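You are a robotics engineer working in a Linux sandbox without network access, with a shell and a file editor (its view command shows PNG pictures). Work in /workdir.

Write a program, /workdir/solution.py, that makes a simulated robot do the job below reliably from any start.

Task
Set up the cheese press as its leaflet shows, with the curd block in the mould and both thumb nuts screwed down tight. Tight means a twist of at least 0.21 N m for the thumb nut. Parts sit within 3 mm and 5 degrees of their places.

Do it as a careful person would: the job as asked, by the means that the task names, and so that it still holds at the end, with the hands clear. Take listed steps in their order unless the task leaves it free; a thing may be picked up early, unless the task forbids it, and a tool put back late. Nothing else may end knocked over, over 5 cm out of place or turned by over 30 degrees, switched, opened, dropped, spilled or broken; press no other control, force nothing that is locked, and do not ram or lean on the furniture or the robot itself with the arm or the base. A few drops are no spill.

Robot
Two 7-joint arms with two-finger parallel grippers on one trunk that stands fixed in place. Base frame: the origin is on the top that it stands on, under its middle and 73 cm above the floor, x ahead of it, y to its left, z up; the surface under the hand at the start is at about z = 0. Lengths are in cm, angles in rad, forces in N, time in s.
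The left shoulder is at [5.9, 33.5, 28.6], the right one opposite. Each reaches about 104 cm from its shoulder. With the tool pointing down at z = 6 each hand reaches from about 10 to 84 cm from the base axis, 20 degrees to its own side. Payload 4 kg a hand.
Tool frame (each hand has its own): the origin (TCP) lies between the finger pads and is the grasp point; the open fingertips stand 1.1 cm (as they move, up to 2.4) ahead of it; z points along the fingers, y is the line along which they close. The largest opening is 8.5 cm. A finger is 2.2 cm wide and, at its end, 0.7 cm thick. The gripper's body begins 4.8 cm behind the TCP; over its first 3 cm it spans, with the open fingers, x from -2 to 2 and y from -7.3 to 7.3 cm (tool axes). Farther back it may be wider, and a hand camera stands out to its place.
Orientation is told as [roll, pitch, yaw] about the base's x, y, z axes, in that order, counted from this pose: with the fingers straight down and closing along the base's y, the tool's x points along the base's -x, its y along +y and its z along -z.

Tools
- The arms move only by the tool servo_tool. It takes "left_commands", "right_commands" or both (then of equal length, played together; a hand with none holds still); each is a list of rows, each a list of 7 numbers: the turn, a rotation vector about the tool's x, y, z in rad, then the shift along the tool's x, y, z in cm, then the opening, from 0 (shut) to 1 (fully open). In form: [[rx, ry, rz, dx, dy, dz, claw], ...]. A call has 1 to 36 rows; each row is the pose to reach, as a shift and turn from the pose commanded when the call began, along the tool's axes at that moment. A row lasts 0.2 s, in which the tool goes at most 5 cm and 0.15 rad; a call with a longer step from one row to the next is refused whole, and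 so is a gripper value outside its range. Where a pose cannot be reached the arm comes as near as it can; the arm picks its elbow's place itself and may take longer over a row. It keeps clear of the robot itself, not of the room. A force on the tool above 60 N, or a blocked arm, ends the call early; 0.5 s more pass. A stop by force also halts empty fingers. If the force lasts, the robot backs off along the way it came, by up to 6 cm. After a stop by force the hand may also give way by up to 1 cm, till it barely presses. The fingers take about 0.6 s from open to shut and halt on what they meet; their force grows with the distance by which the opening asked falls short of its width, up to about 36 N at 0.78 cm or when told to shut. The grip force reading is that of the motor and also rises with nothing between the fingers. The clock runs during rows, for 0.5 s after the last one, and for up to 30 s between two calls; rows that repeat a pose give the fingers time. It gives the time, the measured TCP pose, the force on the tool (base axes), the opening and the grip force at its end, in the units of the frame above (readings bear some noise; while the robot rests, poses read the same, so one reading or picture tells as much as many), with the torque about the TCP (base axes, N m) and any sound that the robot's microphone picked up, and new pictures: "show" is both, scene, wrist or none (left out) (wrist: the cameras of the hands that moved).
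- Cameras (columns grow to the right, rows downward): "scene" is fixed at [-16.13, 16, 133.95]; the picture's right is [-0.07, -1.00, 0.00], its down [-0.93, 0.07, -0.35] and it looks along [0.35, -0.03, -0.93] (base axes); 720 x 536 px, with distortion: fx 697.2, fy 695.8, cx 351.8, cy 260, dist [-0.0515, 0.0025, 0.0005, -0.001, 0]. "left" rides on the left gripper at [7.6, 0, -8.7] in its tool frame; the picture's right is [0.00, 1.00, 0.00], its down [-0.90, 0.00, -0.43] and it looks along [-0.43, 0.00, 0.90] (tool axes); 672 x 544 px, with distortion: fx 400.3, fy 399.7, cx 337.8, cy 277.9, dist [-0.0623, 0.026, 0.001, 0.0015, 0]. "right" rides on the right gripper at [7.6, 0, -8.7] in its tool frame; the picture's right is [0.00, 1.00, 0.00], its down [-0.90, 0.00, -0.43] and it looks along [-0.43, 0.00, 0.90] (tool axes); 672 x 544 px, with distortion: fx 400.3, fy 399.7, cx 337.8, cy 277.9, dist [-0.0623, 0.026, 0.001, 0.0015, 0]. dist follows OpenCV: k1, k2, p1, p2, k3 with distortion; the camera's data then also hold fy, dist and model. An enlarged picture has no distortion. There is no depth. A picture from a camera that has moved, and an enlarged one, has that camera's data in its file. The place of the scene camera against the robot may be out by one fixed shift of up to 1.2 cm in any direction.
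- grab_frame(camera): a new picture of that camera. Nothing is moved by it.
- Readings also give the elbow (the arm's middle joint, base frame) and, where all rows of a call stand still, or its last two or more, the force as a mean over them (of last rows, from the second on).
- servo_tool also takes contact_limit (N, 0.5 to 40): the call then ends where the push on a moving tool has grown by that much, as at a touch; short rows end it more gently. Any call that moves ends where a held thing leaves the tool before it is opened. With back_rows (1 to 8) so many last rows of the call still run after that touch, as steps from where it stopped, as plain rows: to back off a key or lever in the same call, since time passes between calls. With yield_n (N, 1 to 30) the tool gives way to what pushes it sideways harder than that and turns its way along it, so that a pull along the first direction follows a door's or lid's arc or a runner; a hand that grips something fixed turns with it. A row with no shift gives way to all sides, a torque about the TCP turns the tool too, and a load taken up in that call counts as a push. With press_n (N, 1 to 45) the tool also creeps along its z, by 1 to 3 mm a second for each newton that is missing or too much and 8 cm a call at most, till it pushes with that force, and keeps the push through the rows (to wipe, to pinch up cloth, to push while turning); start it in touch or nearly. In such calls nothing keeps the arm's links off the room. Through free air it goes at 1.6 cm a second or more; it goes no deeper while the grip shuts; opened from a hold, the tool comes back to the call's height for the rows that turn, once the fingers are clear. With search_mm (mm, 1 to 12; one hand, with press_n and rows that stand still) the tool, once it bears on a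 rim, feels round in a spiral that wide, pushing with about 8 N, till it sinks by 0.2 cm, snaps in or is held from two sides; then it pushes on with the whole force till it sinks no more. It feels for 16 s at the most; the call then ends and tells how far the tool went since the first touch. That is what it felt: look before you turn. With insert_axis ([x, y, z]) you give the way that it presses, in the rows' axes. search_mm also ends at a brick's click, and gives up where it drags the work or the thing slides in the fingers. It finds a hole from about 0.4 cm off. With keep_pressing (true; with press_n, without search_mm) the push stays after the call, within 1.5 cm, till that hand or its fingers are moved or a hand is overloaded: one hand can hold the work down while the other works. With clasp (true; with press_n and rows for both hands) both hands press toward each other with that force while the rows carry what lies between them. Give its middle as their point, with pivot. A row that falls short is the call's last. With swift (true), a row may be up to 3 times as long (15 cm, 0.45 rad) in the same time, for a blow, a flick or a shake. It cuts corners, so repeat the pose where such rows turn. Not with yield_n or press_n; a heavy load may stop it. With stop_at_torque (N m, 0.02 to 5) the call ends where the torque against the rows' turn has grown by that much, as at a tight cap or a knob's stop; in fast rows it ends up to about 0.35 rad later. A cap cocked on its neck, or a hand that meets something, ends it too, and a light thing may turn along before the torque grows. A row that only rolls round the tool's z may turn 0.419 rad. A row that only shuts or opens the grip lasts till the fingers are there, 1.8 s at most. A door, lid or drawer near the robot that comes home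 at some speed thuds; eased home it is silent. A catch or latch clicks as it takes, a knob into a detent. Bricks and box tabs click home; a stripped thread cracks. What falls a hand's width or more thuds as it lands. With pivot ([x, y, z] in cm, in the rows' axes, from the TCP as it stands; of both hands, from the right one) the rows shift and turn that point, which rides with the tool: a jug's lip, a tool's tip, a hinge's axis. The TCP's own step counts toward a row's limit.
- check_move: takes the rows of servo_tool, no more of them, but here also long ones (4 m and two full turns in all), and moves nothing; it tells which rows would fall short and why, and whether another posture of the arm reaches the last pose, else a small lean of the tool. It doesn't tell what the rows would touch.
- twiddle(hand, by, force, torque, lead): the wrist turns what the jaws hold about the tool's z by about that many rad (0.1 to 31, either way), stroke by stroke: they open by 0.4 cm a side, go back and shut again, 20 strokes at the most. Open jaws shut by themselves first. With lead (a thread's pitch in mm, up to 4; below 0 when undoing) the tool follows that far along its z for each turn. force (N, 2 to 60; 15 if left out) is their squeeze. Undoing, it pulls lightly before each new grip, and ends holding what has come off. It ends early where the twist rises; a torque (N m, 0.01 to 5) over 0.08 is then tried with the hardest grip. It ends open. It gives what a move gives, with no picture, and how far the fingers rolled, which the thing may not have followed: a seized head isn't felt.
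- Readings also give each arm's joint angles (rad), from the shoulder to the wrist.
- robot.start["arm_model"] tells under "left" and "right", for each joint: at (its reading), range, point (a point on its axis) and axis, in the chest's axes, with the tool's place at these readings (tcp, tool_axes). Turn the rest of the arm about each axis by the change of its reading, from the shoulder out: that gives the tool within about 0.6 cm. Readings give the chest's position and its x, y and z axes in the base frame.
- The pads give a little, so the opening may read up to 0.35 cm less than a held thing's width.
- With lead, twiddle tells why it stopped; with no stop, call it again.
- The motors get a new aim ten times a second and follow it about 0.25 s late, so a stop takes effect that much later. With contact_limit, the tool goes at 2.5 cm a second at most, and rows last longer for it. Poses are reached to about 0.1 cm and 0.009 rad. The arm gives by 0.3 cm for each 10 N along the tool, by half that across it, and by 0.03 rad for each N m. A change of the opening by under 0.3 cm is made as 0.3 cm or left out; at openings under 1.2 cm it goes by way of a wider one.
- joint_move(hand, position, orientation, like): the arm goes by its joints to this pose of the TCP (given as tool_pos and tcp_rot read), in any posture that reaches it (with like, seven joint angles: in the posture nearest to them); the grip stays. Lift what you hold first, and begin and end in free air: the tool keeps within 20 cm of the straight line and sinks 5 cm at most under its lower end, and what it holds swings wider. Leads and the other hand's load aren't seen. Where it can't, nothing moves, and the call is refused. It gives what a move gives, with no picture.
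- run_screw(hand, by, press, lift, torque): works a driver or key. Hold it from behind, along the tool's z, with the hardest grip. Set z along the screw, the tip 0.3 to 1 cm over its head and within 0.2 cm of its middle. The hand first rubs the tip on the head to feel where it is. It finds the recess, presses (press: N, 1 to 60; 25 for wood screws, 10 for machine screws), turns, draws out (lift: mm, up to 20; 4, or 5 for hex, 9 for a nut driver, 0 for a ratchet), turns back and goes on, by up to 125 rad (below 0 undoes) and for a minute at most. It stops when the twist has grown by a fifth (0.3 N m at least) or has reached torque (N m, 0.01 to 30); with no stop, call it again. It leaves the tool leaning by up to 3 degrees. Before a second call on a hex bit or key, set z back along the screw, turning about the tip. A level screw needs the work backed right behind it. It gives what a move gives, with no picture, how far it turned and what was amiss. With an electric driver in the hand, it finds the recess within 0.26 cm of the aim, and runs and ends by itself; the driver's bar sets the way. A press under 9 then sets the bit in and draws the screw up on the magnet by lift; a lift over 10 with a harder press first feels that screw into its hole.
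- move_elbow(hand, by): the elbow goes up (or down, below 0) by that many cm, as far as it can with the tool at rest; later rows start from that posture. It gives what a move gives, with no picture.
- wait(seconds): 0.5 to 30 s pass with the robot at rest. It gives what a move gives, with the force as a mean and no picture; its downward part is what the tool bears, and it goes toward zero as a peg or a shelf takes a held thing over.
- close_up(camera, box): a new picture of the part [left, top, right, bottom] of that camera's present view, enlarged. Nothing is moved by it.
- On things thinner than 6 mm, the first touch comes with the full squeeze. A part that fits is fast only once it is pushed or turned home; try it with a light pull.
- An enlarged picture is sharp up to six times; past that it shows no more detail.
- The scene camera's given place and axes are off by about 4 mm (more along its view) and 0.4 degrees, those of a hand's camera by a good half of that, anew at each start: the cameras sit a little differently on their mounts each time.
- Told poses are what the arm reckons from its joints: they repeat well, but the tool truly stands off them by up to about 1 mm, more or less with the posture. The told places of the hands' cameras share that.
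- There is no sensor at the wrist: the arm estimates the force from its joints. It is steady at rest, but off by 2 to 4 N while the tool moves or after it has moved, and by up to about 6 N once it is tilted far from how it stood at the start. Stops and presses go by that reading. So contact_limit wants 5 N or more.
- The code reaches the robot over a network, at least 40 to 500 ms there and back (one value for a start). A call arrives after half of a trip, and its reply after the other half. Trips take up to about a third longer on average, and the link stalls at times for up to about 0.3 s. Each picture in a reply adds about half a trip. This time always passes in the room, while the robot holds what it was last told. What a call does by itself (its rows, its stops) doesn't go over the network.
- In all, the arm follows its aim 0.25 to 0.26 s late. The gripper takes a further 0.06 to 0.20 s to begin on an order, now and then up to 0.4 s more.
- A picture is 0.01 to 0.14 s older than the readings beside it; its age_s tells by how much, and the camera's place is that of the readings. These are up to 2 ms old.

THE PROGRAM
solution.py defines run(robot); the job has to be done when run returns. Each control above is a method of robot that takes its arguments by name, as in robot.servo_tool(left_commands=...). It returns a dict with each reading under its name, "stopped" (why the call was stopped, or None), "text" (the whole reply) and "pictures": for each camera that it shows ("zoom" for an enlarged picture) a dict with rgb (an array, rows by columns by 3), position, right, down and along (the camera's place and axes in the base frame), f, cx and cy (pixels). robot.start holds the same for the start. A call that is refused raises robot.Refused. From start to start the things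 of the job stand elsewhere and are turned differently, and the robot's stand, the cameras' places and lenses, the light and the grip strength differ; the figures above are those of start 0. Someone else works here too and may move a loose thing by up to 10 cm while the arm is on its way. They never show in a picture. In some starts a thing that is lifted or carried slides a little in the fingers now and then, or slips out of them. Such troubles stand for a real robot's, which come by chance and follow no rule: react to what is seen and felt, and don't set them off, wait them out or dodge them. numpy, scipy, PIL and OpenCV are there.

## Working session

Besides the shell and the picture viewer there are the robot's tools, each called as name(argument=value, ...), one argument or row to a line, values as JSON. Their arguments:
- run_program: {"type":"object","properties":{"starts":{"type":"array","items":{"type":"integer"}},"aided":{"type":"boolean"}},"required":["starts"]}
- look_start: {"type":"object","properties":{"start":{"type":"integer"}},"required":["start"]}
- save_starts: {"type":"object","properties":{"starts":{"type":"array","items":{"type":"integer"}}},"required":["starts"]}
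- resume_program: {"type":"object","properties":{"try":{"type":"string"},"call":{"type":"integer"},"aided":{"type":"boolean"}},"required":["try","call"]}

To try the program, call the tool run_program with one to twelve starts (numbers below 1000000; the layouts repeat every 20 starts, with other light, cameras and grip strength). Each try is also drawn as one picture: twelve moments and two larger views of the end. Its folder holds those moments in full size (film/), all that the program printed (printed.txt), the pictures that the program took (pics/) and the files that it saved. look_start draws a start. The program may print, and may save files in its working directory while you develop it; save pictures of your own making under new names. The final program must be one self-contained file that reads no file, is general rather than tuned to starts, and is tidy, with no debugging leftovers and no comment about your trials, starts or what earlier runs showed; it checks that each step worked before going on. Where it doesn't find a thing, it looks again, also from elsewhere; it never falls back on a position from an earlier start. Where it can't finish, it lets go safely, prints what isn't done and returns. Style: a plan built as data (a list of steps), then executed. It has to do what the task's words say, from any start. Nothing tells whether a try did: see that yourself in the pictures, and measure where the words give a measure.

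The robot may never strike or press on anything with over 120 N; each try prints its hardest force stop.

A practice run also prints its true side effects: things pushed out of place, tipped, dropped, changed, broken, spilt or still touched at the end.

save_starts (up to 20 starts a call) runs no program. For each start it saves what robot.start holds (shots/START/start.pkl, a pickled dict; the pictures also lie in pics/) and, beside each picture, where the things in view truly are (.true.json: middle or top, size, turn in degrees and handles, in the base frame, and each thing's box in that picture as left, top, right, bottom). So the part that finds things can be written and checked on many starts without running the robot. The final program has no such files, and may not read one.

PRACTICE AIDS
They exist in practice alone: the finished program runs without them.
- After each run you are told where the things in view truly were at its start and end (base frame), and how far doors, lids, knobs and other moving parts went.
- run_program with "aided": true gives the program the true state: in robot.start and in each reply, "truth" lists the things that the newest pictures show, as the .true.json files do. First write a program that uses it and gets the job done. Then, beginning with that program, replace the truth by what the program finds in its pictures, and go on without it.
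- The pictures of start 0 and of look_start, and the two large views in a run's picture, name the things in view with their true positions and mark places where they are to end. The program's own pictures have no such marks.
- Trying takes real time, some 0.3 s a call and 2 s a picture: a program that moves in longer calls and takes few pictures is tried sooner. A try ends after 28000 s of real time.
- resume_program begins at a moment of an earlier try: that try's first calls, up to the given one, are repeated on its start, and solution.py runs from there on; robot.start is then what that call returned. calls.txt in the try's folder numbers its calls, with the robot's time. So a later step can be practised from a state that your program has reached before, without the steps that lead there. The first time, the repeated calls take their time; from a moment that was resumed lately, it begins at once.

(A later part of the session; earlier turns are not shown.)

```bash
cd /workdir && cat src/a_head.py src/b_shapes.py src/c_view.py
```

```text
"""Set up the cheese press: stack its parts in the leaflet's order and tighten both thumb nuts.

Lengths are in cm, angles in rad. The parts are found by fitting their shapes to the pictures of
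the hand cameras. PLAN, at the end of the file, lists the steps; run() works through it.
"""
from contextlib import suppress
from dataclasses import dataclass, field, replace
from functools import lru_cache
from itertools import islice, product

import cv2
import numpy as np
from scipy.spatial.transform import Rotation

UP = np.array([0.0, 0.0, 1.0])
TOOL_DOWN = np.diag([-1.0, 1.0, -1.0])


class Trouble(Exception):
    """A step did not work out."""


# ------------------------------------------------------------------------------------------------------------- geometry

def vec(*values):
    return np.array(values, float)


def norm(v):
    return np.linalg.norm(v, axis=-1)


def unit(v):
    return v / np.maximum(norm(v), 1e-9)[..., None]


def wrap(angle):
    return (angle + np.pi) % (2 * np.pi) - np.pi


def compass(count):
    return [vec(np.cos(angle), np.sin(angle), 0) for angle in np.arange(count) * 2 * np.pi / count]


def turn(rotvec):
    return Rotation.from_rotvec(rotvec).as_matrix()


def turn_between(a, b):
    """The shortest turn that takes direction a to direction b, as a rotation vector."""
    axis = np.cross(a, b)
    if norm(axis) < 1e-6 and a @ b < 0:
        axis = np.cross(a, vec(0.6, 0.8, 0))
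    return unit(axis) * np.arccos(np.clip(a @ b, -1, 1))


@dataclass(frozen=True)
class Pose:
    pos: np.ndarray
    rot: np.ndarray = field(default_factory=lambda: np.eye(3))

    def __matmul__(self, other):
        return Pose(self.out(other.pos), self.rot @ other.rot)

    def inverse(self):
        return Pose(-self.pos @ self.rot, self.rot.T)

    def out(self, points):
        return points @ self.rot.T + self.pos

    def into(self, points):
        return (points - self.pos) @ self.rot

    def shifted(self, by):
        return Pose(self.pos + by, self.rot)

    def at_height(self, z):
        return Pose(vec(*self.pos[:2], z), self.rot)

    def nudged(self, step):
        return Pose(self.pos + step[:3], turn(step[3:]) @ self.rot)

    def backed(self, by):
        return self.shifted(-by * self.axis)

    def angle_to(self, other):
        return np.arccos(np.clip((np.trace(self.rot.T @ other.rot) - 1) / 2, -1, 1))

    def near(self, other, shift, angle):
        return norm(self.pos - other.pos) < shift and self.angle_to(other) < angle

    @property
    def axis(self):
        return self.rot[:, 2]

    @property
    def tilt(self):
        return np.arccos(np.clip(self.rot[2, 2], -1, 1))

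    @property
    def yaw(self):
        return np.arctan2(self.rot[1, 0], self.rot[0, 0])


def level(pos, yaw=0.0):
    return Pose(np.array(pos, float), turn(UP * yaw))


# --------------------------------------------------------------------------------------------------------------- shapes

@dataclass(frozen=True)
class Tube:
    """A hollow or full cylinder that stands along z."""
    inner: float
    outer: float
    low: float
    high: float
    x: float = 0.0
    y: float = 0.0

    def distance(self, points):
        radius = np.hypot(points[..., 0] - self.x, points[..., 1] - self.y)
        across = np.maximum(radius - self.outer, self.inner - radius if self.inner else -np.inf)
        along = np.maximum(points[..., 2] - self.high, self.low - points[..., 2])
        return np.hypot(np.maximum(across, 0), np.maximum(along, 0)) + np.minimum(np.maximum(across, along), 0)

    def hides(self, points, eye, margin):
        ray = eye - points
        rise = np.where(np.abs(ray[:, 2]) < 1e-9, 1e-9, ray[:, 2])
        ends = (vec(self.low - margin, self.high + margin)[:, None] - points[:, 2]) / rise
        first, last = np.maximum(ends.min(0), 0), np.minimum(ends.max(0), 1)
        start, flat = points[:, :2] - (self.x, self.y), ray[:, :2]
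        nearest = np.clip(-(start * flat).sum(1) / np.maximum((flat ** 2).sum(1), 1e-9), first, last)
        radii = [norm(start + flat * t[:, None]) for t in (nearest, first, last)]
        return (first < last) & (radii[0] < self.outer + margin) & (np.maximum(*radii[1:]) > self.inner - margin)

    def outline(self, eye, spacing):
        """Points and tangents of the rims, and of the sides as seen from the eye."""
        for radius in filter(None, (self.inner, self.outer)):
            angles = np.linspace(0, 2 * np.pi, max(12, int(2 * np.pi * radius / spacing)), endpoint=False)
            ring = np.c_[np.cos(angles), np.sin(angles), 0 * angles]
            for z in (self.low, self.high):
                yield ring * radius + (self.x, self.y, z), np.cross(UP, ring)
        sight = eye[:2] - (self.x, self.y)
        if norm(sight) > self.outer:
            heights = np.arange(self.low + spacing, self.high - spacing / 2, spacing)
            for side in (-1, 1):
                angle = np.arctan2(sight[1], sight[0]) + side * np.arccos(self.outer / norm(sight))
                foot = vec(self.x + self.outer * np.cos(angle), self.y + self.outer * np.sin(angle), 0)
                yield foot + heights[:, None] * UP, np.tile(UP, (len(heights), 1))

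    def skin(self, spacing):
        """Points all over the surface."""
        spots = [(r, z) for z in (self.low, self.high) for r in spread(self.inner, self.outer, spacing)]
        spots += [(r, z) for r in filter(None, (self.inner, self.outer)) for z in spread(self.low, self.high, spacing)]
        return np.array([(self.x + r * np.cos(a), self.y + r * np.sin(a), z)
                         for r, z in spots for a in spread(0, 2 * np.pi, spacing / r)])


@dataclass(frozen=True)
class Box:
    low: tuple
    high: tuple

    def distance(self, points):
        gap = np.maximum(points - self.high, self.low - points)
        return norm(np.maximum(gap, 0)) + np.minimum(gap.max(-1), 0)

    def hides(self, points, eye, margin):
        ray = np.where(np.abs(eye - points) < 1e-9, 1e-9, eye - points)
        ends = (np.array([vec(*self.low) - margin, vec(*self.high) + margin])[:, None] - points) / ray
        return np.maximum(ends.min(0).max(1), 0) < np.minimum(ends.max(0).min(1), 1)

    def grid(self, spacing, free):
        ticks = [spread(self.low[k], self.high[k], spacing) if k in free else (self.low[k], self.high[k])
                 for k in range(3)]
        return np.stack(np.meshgrid(*ticks), -1).reshape(-1, 3)

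    def outline(self, eye, spacing):
        for k in range(3):
            points = self.grid(spacing, [k])
            yield points, np.tile(np.eye(3)[k], (len(points), 1))

    def skin(self, spacing):
        return np.vstack([self.grid(spacing, free) for free in ((0, 1), (1, 2), (0, 2), (0,), (1,), (2,), ())])


def spread(low, high, spacing):
    """The middles of equal pieces of a stretch, about so far apart."""
    count = max(1, round((high - low) / spacing))
    return low + (np.arange(count) + 0.5) * (high - low) / count


@dataclass(frozen=True)
class Body:
    """Solids at a pose. Marks are further edges that show on the solids, such as holes."""
    solids: tuple
    pose: Pose
    marks: tuple = ()

    def at(self, pose):
        return replace(self, pose=pose)

    def distance(self, points):
        local = self.pose.into(points)
        return np.min([solid.distance(local) for solid in self.solids], 0)

    def hides(self, points, eye, margin):
        local, eye = self.pose.into(points), self.pose.into(eye)
        return np.any([solid.hides(local, eye, margin) for solid in self.solids], 0)

    def outline(self, eye, spacing):
        pieces = [piece for solid in self.solids + self.marks for piece in solid.outline(self.pose.into(eye), spacing)]
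        points, tangents = (np.vstack(part) for part in zip(*pieces))
        points, tangents = self.pose.out(points), tangents @ self.pose.rot.T
        seen = ~self.hides(points, eye, -0.02)
        return points[seen], tangents[seen]

    def skin(self, spacing):
        return self.pose.out(np.vstack([solid.skin(spacing) for solid in self.solids]))


# --------------------------------------------------------------------------------------------------------------- vision

HUE_GAIN = 1.5
CONVINCING, CLEAR, SURE, BORNE_OUT = 0.36, 0.5, 0.7, 0.76


@dataclass(eq=False)
class Eye:
    """What has been learnt about a camera: its true seat against the told one, and its colour cast.

    offset is how far its told places lie off those that the told poses of its hand imply.
    """
    seat: Pose = level((0, 0, 0))
    cast: tuple = (0, 0, 0)
    offset: tuple = (0, 0, 0)
    samples: list = field(default_factory=lambda: [np.c_[np.zeros((3, 3)), np.diag((0.2, 0.2, 5)), np.zeros(3)]])

    def compare(self, tool, place):
        """Tell the camera's mount, which turns with the hand, from the offset, which does not."""
        self.samples.append(np.c_[tool.rot, np.eye(3), place - tool.pos])
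        rows = np.vstack(self.samples)
        self.offset = np.linalg.lstsq(rows[:, :6], rows[:, 6], rcond=None)[0][3:]


class View:
    """A picture with its camera, and the bodies that stand in its way."""

    def __init__(self, picture, eye, screens):
        self.image = cv2.GaussianBlur(np.asarray(picture["rgb"], np.float32), (0, 0), 0.8)
        axes = np.array([picture[name] for name in ("right", "down", "along")], float).T
        self.told = Pose(vec(*picture["position"]), Rotation.from_matrix(axes).as_matrix())
        self.focal = vec(picture["f"], picture.get("fy", picture["f"]))
        self.middle = vec(picture["cx"], picture["cy"])
        self.lens = vec(*picture.get("dist", (0, 0, 0, 0, 0)))
        self.eye, self.screens = eye, screens

    @property
    def mount(self):
        return Pose(self.told.pos - self.eye.offset, self.told.rot)

    @property
    def camera(self):
        return self.mount @ self.eye.seat

    def project(self, points, camera=None):
        local = (camera or self.camera).into(points)
        x, y = np.clip(local[..., :2] / np.maximum(local[..., 2:], 1e-3), -1.5, 1.5).T
        k1, k2, p1, p2, k3 = self.lens
        r2 = x * x + y * y
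        gain = 1 + r2 * (k1 + r2 * (k2 + r2 * k3))
        bent = np.array([x * gain + 2 * p1 * x * y + p2 * (r2 + 2 * x * x),
                         y * gain + 2 * p2 * x * y + p1 * (r2 + 2 * y * y)]).T
        return bent * self.focal + self.middle

    def scale(self, point):
        """Pixels per cm at a point."""
        return self.focal[0] / max(self.camera.into(point)[2], 1.0)

    def sees(self, points, others=()):
        pixels = self.project(points)
        seen = np.all((pixels > 4) & (pixels < vec(*self.image.shape[1::-1]) - 5), -1)
        for body in [*self.screens, *others]:
            if seen.any():
                seen[seen] = ~body.hides(points[seen], self.camera.pos, 0.08)
        return seen

    def colours(self, pixels):
        if not pixels.size:
            return np.zeros((*pixels.shape[:-1], 3))
        maps = np.asarray(pixels, np.float32).reshape(len(pixels), -1, 2)
        return cv2.remap(self.image, maps, None, cv2.INTER_LINEAR,
                         borderMode=cv2.BORDER_REPLICATE).reshape(*pixels.shape[:-1], 3)

    def tints(self, points):
        """The colour at points, as logarithms of red to green, blue to green and brightness."""
        red, green, blue = np.log((self.colours(self.project(points)) + 8) / 128).T
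        return np.array([red - green, blue - green, (red + green + blue) / 3]).T - self.eye.cast


@dataclass
class Edges:
    """Points of a body's outline, and where a view shows an edge near each of them."""
    view: View
    points: np.ndarray
    found: np.ndarray
    normals: np.ndarray
    weights: np.ndarray

    def misfit(self, pose, camera=None):
        """In pixels, with the body at that pose."""
        return ((self.view.project(pose.out(self.points), camera) - self.found) * self.normals).sum(1)


def find_edges(view, body, reach, others=()):
    """Search across the body's outline for the likeliest edge within reach (pixels)."""
    spacing = float(np.clip(5 / view.scale(body.pose.pos), 0.1, 0.6))
    points, tangents = body.outline(view.camera.pos, spacing)
    seen = view.sees(points, others)
    points, tangents = points[seen], tangents[seen]
    if not len(points):
        return Edges(view, points, points[:, :2], points[:, :2], points[:, 0])
    pixels = view.project(points)
    along = unit(view.project(points + 0.01 * tangents) - pixels)
    normals = along[:, ::-1] * (1, -1)
    steps = np.arange(-np.ceil(reach) - 2, np.ceil(reach) + 3)
    line = pixels[:, None] + steps[:, None] * normals[:, None]
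    profile = np.mean([view.colours(line + k * along[:, None]) for k in (-1.5, 0, 1.5)], 0)
    change = profile[:, 2:] - profile[:, :-2]
    slope = norm(change + HUE_GAIN * (change - change.mean(2, keepdims=True)))
    before, peak, after = slope[:, :-2], slope[:, 1:-1], slope[:, 2:]
    strength = np.tanh(np.maximum(peak - 1.5, 0) / (0.12 * profile.mean((1, 2))[:, None] + 8))
    merit = strength * (peak >= before) * (peak >= after) * np.exp(-0.7 * (steps[2:-2] / reach) ** 2)
    best = np.arange(len(points)), merit.argmax(1)
    shift = 0.5 * (after - before)[best] / np.maximum((2 * peak - before - after)[best], 1e-6)
    found = pixels + (steps[2:-2][best[1]] + np.clip(shift, -0.5, 0.5))[:, None] * normals
    return Edges(view, body.pose.into(points), found, normals, strength[best] * (merit[best] > 0))


def robust_step(misfit, weights, width, prior, pull):
    """The change of the unknowns that best removes misfit(change), outliers aside.

    prior is the leeway of each unknown, and pull the change that the prior asks for.
    """
    now = misfit(0 * prior)
    slopes = np.array([(misfit(1e-4 * row) - now) / 1e-4 for row in np.eye(len(prior))]).T
    step = 0 * prior
    for _ in range(5):
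        trust = 0.25 * weights / (1 + ((now + slopes @ step) / width) ** 2) ** 2
        step = np.linalg.solve(slopes.T @ (slopes * trust[:, None]) + np.diag(prior ** -2.0),
                               pull / prior ** 2 - slopes.T @ (trust * now))
    return step


@dataclass
class Sighting:
    """A fitted body, the share of its outline that was borne out, and the size of that outline."""
    body: Body = None
    score: float = 0.0
    extent: int = 0

    @property
    def evidence(self):
        return (self.score - 0.25) * self.extent


def rate(body, edges):
    """How well the edges that were found bear a body out."""
    near = np.concatenate([np.abs(e.misfit(body.pose)) < max(1.0, 0.04 * e.view.scale(body.pose.pos)) for e in edges])
    return Sighting(body, np.mean(near * np.minimum(2 * np.concatenate([e.weights for e in edges]), 1)), len(near))


def fit(body, views, others, leeway, reach, frame=None):
    """Move the body until its outline lies on the edges in the views.

    leeway tells how far it may shift along and turn about the frame's axes, reach how far off it may be at first.
    """
    frame = frame or Pose(body.pose.pos)
    moved, leeway, carried = np.zeros(6), vec(*leeway), frame.inverse() @ body.pose

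    def placed(change):
        return frame @ Pose(change[:3], turn(change[3:])) @ carried

    for share in (1, 0.7, 0.45, 0.3, 0.2, 0.1, 0.1):
        reaches = [max(2.0, share * reach * view.scale(body.pose.pos)) for view in views]
        edges = [find_edges(view, body, px, others) for view, px in zip(views, reaches)]
        if sum(len(e.weights) for e in edges) < 12:
            return Sighting(body)
        weights = np.concatenate([e.weights for e in edges])
        widths = np.concatenate([np.full(len(e.weights), 0.6 * px) for e, px in zip(edges, reaches)])

        def misfit(change):
            pose = placed(moved + change)
            return np.concatenate([e.misfit(pose) for e in edges])

        moved = moved + robust_step(misfit, weights, widths, leeway, -moved)
        body = body.at(placed(moved))
    return rate(body, edges)


def fit_with_camera(body, views, eye, shift):
    """Fit both a level body and the seat of a camera, beginning with the camera shifted. Gives sighting and seat."""
    leeway = vec(2, 2, 0.1, 1e-4, 1e-4, 0.2, 0.25, 0.25, 0.25, 0.005, 0.005, 0.005)
    moved, eye.seat = np.r_[np.zeros(6), shift, np.zeros(3)], Pose(shift)
    for reach in (0.8, 0.6, 0.4, 0.3, 0.2, 0.1, 0.08, 0.08):
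        reaches = [max(2.0, reach * view.scale(body.pose.pos)) for view in views]
        edges = [find_edges(view, body, px) for view, px in zip(views, reaches)]

        def misfit(change):
            return np.concatenate([e.misfit(body.pose.nudged(change[:6]), e.view.mount @ eye.seat.nudged(change[6:]))
                                   for e in edges])

        widths = np.concatenate([np.full(len(e.weights), 0.6 * px) for e, px in zip(edges, reaches)])
        step = robust_step(misfit, 0.3 * np.concatenate([e.weights for e in edges]), widths, leeway, -moved)
        moved, body, eye.seat = moved + step, body.at(body.pose.nudged(step[:6])), eye.seat.nudged(step[6:])
    return rate(body, edges), eye.seat


def calibrate(body, views, eye):
    """Find both a level body and the true seat of a camera, from several of its views. Gives the body.

    A fit can settle on the wrong edges, so it is begun afresh until the views bear it out.
    """
    shifts, fits = [0 * UP, *(0.5 * way for way in compass(6))], []
    for body_shift, camera_shift in product(shifts, shifts):
        fits.append(fit_with_camera(body.at(body.pose.shifted(body_shift)), views, eye, camera_shift))
        seen, eye.seat = max(fits, key=lambda pair: pair[0].score)
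        if seen.score > BORNE_OUT:
            break
    if seen.score < CLEAR:
        raise Trouble("the views of a hand's camera do not agree")
    return seen.body
```

```bash
cd /workdir && cat src/d_parts.py src/e_find.py src/f_arm.py
```

```text
# ---------------------------------------------------------------------------------------------------- the press's parts

@dataclass(frozen=True)
class Kind:
    """A sort of thing: its shape and its colour. Its origin is the middle of its underside.

    One that is reversible may stand either way up; one that rolls may be found lying on its side.
    """
    name: str
    solids: tuple
    tint: tuple
    tint_range: tuple
    marks: tuple = ()
    reversible: bool = False
    rolls: bool = False

    def at(self, pose):
        return Body(self.solids, pose, self.marks)

    @property
    def round(self):
        return isinstance(self.solids[0], Tube)

    @property
    def hull(self):
        if not self.round:
            return self.solids[0]
        return Tube(0, max(solid.outer for solid in self.solids), 0, max(solid.high for solid in self.solids))

    @property
    def height(self):
        return self.hull.high if self.round else self.hull.high[2]

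    @property
    def radius(self):
        return self.hull.outer if self.round else np.hypot(*self.hull.high[:2])

    @property
    def shaded(self):
        """The same kind as it may look in the shade of a hand or of other parts."""
        return replace(self, tint=self.tint - 0.3 * UP, tint_range=1.5 * vec(*self.tint_range))

    def middle(self, pose):
        return pose.out(UP * self.height / 2)

    def likeness(self, view, points):
        return np.exp(-0.5 * (((view.tints(points) - self.tint) / self.tint_range) ** 2).sum(-1))


ROD_OFFSET, ROD_TOP, SLAB_TOP, BOARD_TOP, PITCH = 7.2, 18.6, 3.0, 1.0, 0.125
RODS = (-ROD_OFFSET, ROD_OFFSET)

BOARD = Kind("work board", (Box((-16.3, -33, 0), (16.3, 33, BOARD_TOP)),), (-0.26, 0.26, 0), (0.12, 0.12, 0.5))
BASE = Kind("base", (Box((-6.19, -9.2, 0.45), (6.19, 9.2, 2.94)),
                     *(Tube(0, 0.26, SLAB_TOP, 3.78, x, y) for x in (-3.84, 3.84) for y in (-3.84, 3.84)),
                     *(Tube(0, 0.4, 3.4, ROD_TOP - 0.14, 0, y) for y in RODS),
                     *(Tube(0, 0.27, ROD_TOP - 0.14, ROD_TOP, 0, y) for y in RODS)), (0, 0, 0.3), (0.06, 0.06, 0.4))
ROD_END = (Tube(0, 0.4, -5.1, -0.14), Tube(0, 0.27, -0.14, 0))
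DISH = Kind("whey dish", (Tube(4.7, 5.0, 0.4, 1.79), Tube(0, 5.0, 0, 0.4)), (-0.01, 0.02, 0.15), (0.06, 0.07, 0.5))
STAND = Kind("draining stand", (Tube(3.25, 3.65, 0.48, 2.39), Tube(0, 4.55, 0, 0.48)),
             (-0.42, -0.25, -0.25), (0.14, 0.1, 0.45))
MOULD = Kind("mould", (Tube(2.77, 3.1, 0, 5.58),), (-0.02, 0.02, 0.2), (0.06, 0.07, 0.55), reversible=True, rolls=True)
CURD = Kind("curd block", (Tube(0, 2.6, 0.29, 3.72), Tube(0, 2.31, 0, 4.0)), (0.035, -0.21, 0.35), (0.04, 0.07, 0.4),
            reversible=True, rolls=True)
LID = Kind("lid", (Tube(0, 1.0, 0.78, 2.65), Tube(0, 2.7, 0.25, 0.78), Tube(0, 2.45, 0, 0.25),
                   Tube(0, 0.83, 2.65, 2.8)), (0.26, -0.88, 0), (0.09, 0.3, 0.45))
BLOCK = Kind("pressing block", (Tube(0, 1.9, 1.2, 3.83), Tube(1.15, 1.9, 0, 1.2), Tube(0, 1.74, 3.83, 4.0)),
             (0.22, -0.32, 0.05), (0.055, 0.085, 0.4), rolls=True)
BAR = Kind("cross bar", (Box((-1.59, -9.19, 0), (1.59, 9.19, 1.59)),), (0.21, -0.12, -0.3), (0.07, 0.07, 0.3),
           marks=tuple(Tube(0, 0.51, 1.0, 1.62, 0, y) for y in RODS), reversible=True)
COLLAR = Kind("collar", (Tube(0.48, 1.2, 0, 1.18),), (-0.03, 0.04, -0.65), (0.08, 0.09, 0.35),
              reversible=True, rolls=True)
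NUT = Kind("thumb nut", (Tube(0.48, 1.59, 0.5, 1.49), Tube(0.48, 0.8, 0, 0.5)), (0.2, -0.85, -0.1), (0.12, 0.3, 0.6),
           rolls=True)


# ------------------------------------------------------------------------------------------------------- finding things

FLAT = (2, 2, 0.01, 1e-3, 1e-3, 0.3)
FREE = (2, 2, 1, 0.4, 0.4, 0.4)
WORKSPACE = ((3, -60), (72, 85))


def likely_spots(kind, views, others, region, floor):
    """Places (and turns) where the kind's colour fills its footprint but not what lies round it, best first."""
    cell = float(np.clip(kind.radius / 8, 0.25, 0.8))
    ticks = [np.arange(low, high, cell) for low, high in zip(*region)]
    ground = np.stack(np.meshgrid(*ticks, [0.0], indexing="ij"), -1)[:, :, 0]
    ground[..., 2] = floor(ground)
    rise = kind.height * (0.7 if kind.round else 1)
    grid, coarse = ground + UP * rise, ground[1::3, 1::3] + UP * rise
    alike, weight = np.zeros((2, *grid.shape[:2]))
    for view in views:
        rays = unit(view.camera.pos - coarse)
        behind = coarse - rays * (rise - 0.3) / rays[..., 2:]
        seen = view.sees(behind.reshape(-1, 3), others).reshape(coarse.shape[:2])
        trust = cv2.resize(seen * rays[..., 2] ** 4, grid.shape[1::-1])
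        alike, weight = alike + trust * kind.likeness(view, grid), weight + trust
    steps = np.arange(-round(kind.radius / cell) - 6, round(kind.radius / cell) + 7) * cell
    around = np.stack(np.meshgrid(steps, steps, [kind.height / 2], indexing="ij"), -1)[:, :, 0]
    yaws = [0.0] if kind.round else np.radians(np.arange(-90, 90, 5))

    def share(mask):
        kernel = mask / mask.sum()
        return cv2.filter2D(alike, -1, kernel) / (cv2.filter2D(weight, -1, kernel) + 0.15)

    shapes = [kind.at(level((0, 0, 0), yaw)) for yaw in yaws]
    gaps = [kind.hull.distance(shape.pose.into(around)) for shape in shapes]
    merits = np.array([share(shape.hides((around - UP * kind.height).reshape(-1, 3), 1e4 * UP, 0.1).reshape(gap.shape))
                       - share((gap > cell) & (gap < 5 * cell)) for shape, gap in zip(shapes, gaps)])
    merit = merits.max(0)
    for other in others:
        merit[other.distance(grid) < 0.6 * kind.radius * kind.round] = 0
    while merit.max() > 0.05:
        best = np.unravel_index(merit.argmax(), merit.shape)
        yield level(grid[best], yaws[merits[:, best[0], best[1]].argmax()])
        merit[norm(grid - grid[best]) < kind.radius + 0.5] = 0


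def colour_match(kind, body, views, others):
    """How well the body's upper side, or else all that shows of it, has the kind's colour, from 0 to 1."""
    points = body.skin(float(np.clip(kind.radius / 5, 0.25, 3)))
    upper, outer = body.distance(points + 0.05 * UP) > 0.025, body.distance(points) > -0.01
    shown = np.array([outer & view.sees(points, others) & ~body.hides(points, view.camera.pos, -0.02)
                      for view in views])
    likeness = np.array([kind.likeness(view, points) for view in views])
    return max(likeness[chosen].sum() / max(chosen.sum(), 1) for chosen in (shown & upper, shown))


def sight(kind, pose, views, others, leeway=FLAT, reach=0.7):
    """Fit a thing from a first guess, and rate the result by its edges and its colour."""
    seen = fit(kind.at(pose), views, others, leeway, reach)
    return replace(seen, score=seen.score * min(1.0, 2.5 * colour_match(kind, seen.body, views, others)))


def best_views(views, point, others, count=4):
    """The views that show a point best."""
    ring = point + np.array(compass(6))
    merits = [view.sees(ring, others).mean() * view.scale(point) * unit(view.camera.pos - point)[2] for view in views]
    return [views[k] for k in np.argsort(merits)[::-1][:count] if merits[k] > 0]


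ROBOT_FEET = Body((Tube(0, 5.4, 0, 5), Box((-11, -2.6, 5), (7.6, 2.6, 12.5)), Tube(0, 2.5, 12, 70),
                   *(Tube(0, 5.2, 0, 34, 5.9, y) for y in (-33, 33))), level((0, 0, 0)))
TABLE = Body((Box((-100, -200, -50), (200, 200, 0)),), level((0, 0, 0)))
EASEL = (Box((0, -21.5, 0), (20, 21.5, 30)),)
CLUTTER = (Box((-11, -60, 0), (14, -35.5, 7)), Box((-11, 35.5, 0), (12, 62, 4)), Box((24.5, -65, 0), (40, -37, 18)),
           Box((24.5, 37, 0), (40, 65, 18)), Box((37, -100, 0), (60, 100, 100)))
REST_HEIGHT = 1.2
BAR_RESTS = tuple(Box((-2.7, y - 0.55, -REST_HEIGHT), (2.7, y + 0.55, 0)) for y in (-5.4, 5.4))


def inset(body, points):
    """How far inside the edge of a board or slab points lie, as seen from above."""
    return np.min(body.solids[0].high[:2] - np.abs(body.pose.into(points)[..., :2]), -1)


class Bench:
    """The work board, with room left round it for the leaflet behind it and the clutter beyond its ends."""

    def __init__(self, board):
        self.board, self.slab = board, None
        self.easel = Body(EASEL, board.pose @ Pose(vec(17.7, 0, 0), turn(vec(0, 0.42, 0))))
        self.clutter = Body(CLUTTER, board.pose)
        self.screens = [self.easel, ROBOT_FEET]

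    def floor(self, points):
        """The height of the table, the board or the slab of the base under points."""
        height = BOARD_TOP * (inset(self.board, points) > 0)
        return height + SLAB_TOP * (inset(self.slab, points) > 0.3) if self.slab else height

    def clearance(self, body):
        """How far a body floats above what is under it; below 0 where it cuts into it."""
        skin = body.skin(0.3)
        return (skin[:, 2] - self.floor(skin)).min()

    def resting(self, kind, spot, axis):
        """The pose of a thing that rests at a spot with its axis that way."""
        rot = turn(turn_between(UP, axis)) @ spot.rot
        pose = Pose(spot.pos - rot[:, 2] * kind.height / 2, rot)
        return pose.shifted(-UP * self.clearance(kind.at(pose)))

    def identify(self, kind, spot, views, others):
        """The attitude in which a thing at a spot best explains the views."""
        views = best_views(views, spot.pos, others)
        if not views:
            return Sighting()
        floors = set(self.floor(spot.pos + (kind.radius + 0.7) * np.array(compass(12))))
        heights = floors | {BOARD_TOP + REST_HEIGHT} if kind is BAR else floors
        best = Sighting(kind.at(spot))
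        for _ in range(2):
            if best.score < SURE:
                best = max((sight(kind, best.body.pose.at_height(z), views, others, reach=reach)
                            for z in heights for reach in (0.5, 1.1)), key=lambda sighting: sighting.evidence)
        axes = []
        if len(floors) > 1 or best.score < 0.4:
            axes += [unit(UP + 0.5 * way) for way in compass(4)]
        if kind.rolls:
            axes += [-UP] * (not kind.reversible) + compass(12) * bool(best.score < 0.55)
        needed = best.evidence + 0.07 * best.extent if self.clearance(best.body) > -1.5 else 0
        for axis in axes:
            tipped = sight(kind, self.resting(kind, spot, axis), views, others, FREE if axis[2] > 0 else FLAT, 0.9)
            if axis[2] > 0:
                tipped = sight(kind, tipped.body.pose, views, others, FREE, 0.9)
            merit = tipped.evidence - 0.11 * tipped.extent * (axis[2] < 0)
            if merit > needed and abs(self.clearance(tipped.body)) < 0.6:
                best, needed = tipped, merit
        return best

    def search(self, kind, views, others, region=WORKSPACE):
        """The most convincing sighting of a kind of thing, apart from the known bodies."""
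        spots = islice(likely_spots(kind, views, others, region, self.floor), 4)
        sightings = [self.identify(kind, spot, views, others) for spot in spots]
        return max((s for s in sightings if s.score > CONVINCING), key=lambda s: s.evidence, default=None)


# ----------------------------------------------------------------------------------------------------------------- arms

MAX_OPENING = 8.5
HIGH = 36.0


def fingertip(opening):
    """How far the fingertips stand ahead of the TCP."""
    return np.sqrt(5.715 ** 2 - (opening / 2 - 0.49) ** 2) - 3.25


def finger_solids(opening):
    half, tip = opening / 2, fingertip(opening)
    links = ((1.12, half, half + 0.8, tip - 1.2, tip), (1.12, half, half + 1.4, tip - 3.9, tip - 1.2),
             (1.5, half, half + 2.2, tip - 4.6, tip - 3.7), (2.0, half - 1.2, 4.9 + 0.57 * half, tip - 6.4, tip - 4.4),
             (2.0, 0, 6.3 + 0.24 * half, -9.5, tip - 6.2))
    return tuple(Box((-x, min(side * near, side * far), low), (x, max(side * near, side * far), high))
                 for x, near, far, low, high in links for side in (-1, 1))


WRIST = (Box((-3.0, -3.8, -9.0), (3.0, 3.8, -6.2)), Tube(0, 4.3, -15.0, -8.5), Tube(0, 4.8, -36.0, -15.0),
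         Box((3.5, -1.6, -12.5), (10.3, 1.6, -7.9)), Box((-6.2, -2.0, -14.5), (-3.5, 2.0, -8.5)),
         Box((3.5, -4.7, -18.5), (7.6, 4.7, -14.5)))


def tool_rotation(yaw, swing=(0, 0, 0)):
    return turn(vec(*swing)) @ turn(UP * yaw) @ TOOL_DOWN


def split_rotation(rot):
    """A tool's rotation as its yaw and its swing away from straight down."""
    swing = turn_between(-UP, rot[:, 2])
    return Pose(np.zeros(3), turn(-swing) @ rot @ TOOL_DOWN).yaw, swing


def high_pose(x, y, degrees):
    return Pose(vec(x, y, HIGH), tool_rotation(np.radians(degrees)))


PARKED = {"left": high_pose(30, 58, -90), "right": high_pose(30, -38, 90)}


class Link:
    """Calls the robot and keeps its newest readings."""

    def __init__(self, robot):
        self.robot, self.readings = robot, robot.start

    def call(self, control, **arguments):
        try:
            reply = getattr(self.robot, control)(**arguments)
        except self.robot.Refused as refusal:
            raise Trouble(f"{control} was refused: {refusal}") from refusal
        if "left_tool_pos" in reply:
            self.readings = reply
        return reply


class Arm:
    UPPER, FORE, HAND, EASY_SPAN = 42.1, 31.4, 30.95, 69.0

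    def __init__(self, link, side):
        self.link, self.side = link, side
        start = link.robot.start
        model = start["arm_model"][side]
        self.shoulder = vec(*model["point"][0][:2], model["point"][1][2]) + start["chest position"]
        self.parked, self.other_hand = PARKED[side], next(pose.pos for other, pose in PARKED.items() if other != side)
        self.handed = -np.sign(model["axis"][0][2])
        self.opening = min(self.width, MAX_OPENING)
        self.eye = Eye()

    def read(self, name):
        return self.link.readings[f"{self.side}_{name}"]

    @property
    def width(self):
        return self.read("grip_width")

    @property
    def pose(self):
        turned = Rotation.from_euler("xyz", self.read("tcp_rot")).as_matrix()
        return Pose(vec(*self.read("tool_pos")), turned @ TOOL_DOWN)

    def bearing(self, pose):
        reach = pose.pos - self.HAND * pose.axis - self.shoulder
        return np.arctan2(reach[1], reach[0])

    def posture(self, pose):
        """Joint angles, with the elbow up, for a pose; and the distance from shoulder to wrist."""
        reach = pose.pos - self.HAND * pose.axis - self.shoulder
        span, bearing = norm(reach), self.bearing(pose)
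        bend = np.arccos(np.clip((span ** 2 - self.UPPER ** 2 - self.FORE ** 2) / (2 * self.UPPER * self.FORE), -1, 1))
        lean = np.arccos(reach[2] / span) - np.arctan2(self.FORE * np.sin(bend), self.UPPER + self.FORE * np.cos(bend))
        across = vec(-np.sin(bearing), np.cos(bearing), 0)
        forearm = turn(across * (lean + bend)) @ UP
        hinge = unit(np.cross(forearm, pose.axis))
        twist = np.arctan2(np.cross(across, hinge) @ forearm, across @ hinge)
        roll = np.arctan2(np.cross(hinge, pose.rot[:, 1]) @ pose.axis, hinge @ pose.rot[:, 1])
        return vec(-self.handed * bearing, lean, 0, bend, self.handed * twist, np.arccos(forearm @ pose.axis),
                   wrap(self.handed * roll + np.pi)), span

    def strain(self, pose):
        """0 for an easy pose, 1 or more for one at the arm's limits or too near the parked other arm."""
        joints, span = self.posture(pose)
        hand = (pose.pos - np.outer((0, self.HAND), pose.axis))[:, :2]
        to_hand, to_shoulder = (norm(hand - point[:2]).min() for point in (self.other_hand, self.shoulder * (1, -1, 1)))
        return max(0, (26.5 - span) / 2.2, (span - 65) / 7, (abs(joints[6]) - 2.3) / 0.45, (joints[5] - 1.8) / 0.17,
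                   (0.6 - joints[5]) / 0.3, (abs(joints[4]) - 1.3) / 0.7, (abs(joints[0]) - 1.5) / 0.5,
                   (32 - to_hand) / 9, (20 - to_shoulder) / 5)

    def raised(self, pose, height):
        """The pose at a height or above it, drawn toward the shoulder where it would be out of reach there."""
        if pose.pos[2] >= height:
            return pose
        pose = pose.at_height(height)
        reach = pose.pos - self.HAND * pose.axis - self.shoulder
        excess = norm(reach[:2]) - np.sqrt(self.EASY_SPAN ** 2 - reach[2] ** 2)
        return pose.shifted(-unit(reach * (1, 1, 0)) * max(excess, 0))

    def off_trunk(self, pose):
        """The pose, moved ahead as far as it takes for the hand and the wrist to pass in front of the trunk."""
        lacking = 15 - min(pose.pos[0], pose.backed(self.HAND).pos[0])
        return pose.shifted(vec(lacking, 0, 0)) if lacking > 0 else pose

    def route(self, here, goals, step):
        """Poses a row apart, through the goals. The wrist turns the way that its stops allow."""
        poses, roll = [], self.read("joint angles")[6]
        for goal in goals:
            (yaw, swing), (goal_yaw, goal_swing) = split_rotation(here.rot), split_rotation(goal.rot)
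            spin, swept = wrap(goal_yaw - yaw), wrap(self.bearing(goal) - self.bearing(here))
            if abs(spin) > 0.1 or abs(swept) > 0.1:
                wanted = self.posture(goal)[0][6]
                spins = spin + 2 * np.pi * vec(-1, 0, 1)
                spin = spins[np.abs(roll - self.handed * (spins - swept) - wanted).argmin()]
            roll -= self.handed * (spin - swept)
            shift, sway = goal.pos - here.pos, goal_swing - swing
            count = int(max(norm(shift) / step, (abs(spin) + norm(sway)) / 0.14)) + 1
            poses += [Pose(here.pos + shift * u, tool_rotation(yaw + spin * u, swing + sway * u))
                      for u in [*np.arange(1, count + 1) / count, 1]]
            here = goal
        return poses

    def rows(self, start, poses):
        return [np.r_[Rotation.from_matrix(start.rot.T @ pose.rot).as_rotvec(), start.into(pose.pos),
                      self.opening / MAX_OPENING].tolist() for pose in poses]

    def play(self, poses, **options):
        """Run through the poses; gives the reason if the robot stopped on the way."""
        start = self.pose
        for first in range(0, len(poses), 36):
            piece = poses[first:first + 36]
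            reply = self.link.call("servo_tool", **{f"{self.side}_commands": self.rows(start, piece)}, **options)
            start = piece[-1]
            if reply["stopped"] or not self.pose.near(start, 0.9, 0.1):
                return reply["stopped"] or "a pose on the way is out of its reach"
        return None

    def move(self, *goals, step=3.5, **options):
        return self.play(self.route(self.pose, goals, step), **options)

    def go(self, *goals, step=3.5):
        stopped = self.move(*goals, step=step)
        if stopped:
            raise Trouble(f"the {self.side} hand was stopped: {stopped}")

    def feel(self, goal, step, limit):
        """Go slowly toward a goal until something is in the way. A single stop may be the force reading's noise."""
        for _ in range(2):
            stopped = self.move(goal, step=step, contact_limit=limit)
            if stopped and "force" not in stopped:
                raise Trouble(f"the {self.side} hand was stopped: {stopped}")
            if not stopped or self.pose.near(goal, 0.15, 1):
                return

    def set_opening(self, opening):
        self.opening = float(np.clip(opening, 0, MAX_OPENING))
        self.play([self.pose] * 3)

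    def unfold(self, goal):
        """Go by the joints to a pose in free air, into the posture with the elbow up, if the arm finds a way."""
        with suppress(Trouble):
            self.link.call("joint_move", hand=self.side, position=[*map(float, goal.pos)],
                           orientation=[*map(float, Rotation.from_matrix(goal.rot @ TOOL_DOWN).as_euler("xyz"))],
                           like=[*map(float, self.posture(goal)[0])])

    def settle(self, goal):
        """Take out what is left of the way to a goal."""
        if not self.pose.near(goal, 0.04, 0.004):
            self.go(goal)
        if not self.pose.near(goal, 0.4, 0.04):
            raise Trouble(f"the {self.side} hand fell short by {norm(self.pose.pos - goal.pos):.1f} cm")

    def look(self):
        picture = self.link.call("grab_frame", camera=self.side)["pictures"][self.side]
        self.eye.compare(self.pose, vec(*picture["position"]))
        return View(picture, self.eye, [Body(finger_solids(self.width), self.pose)])
```

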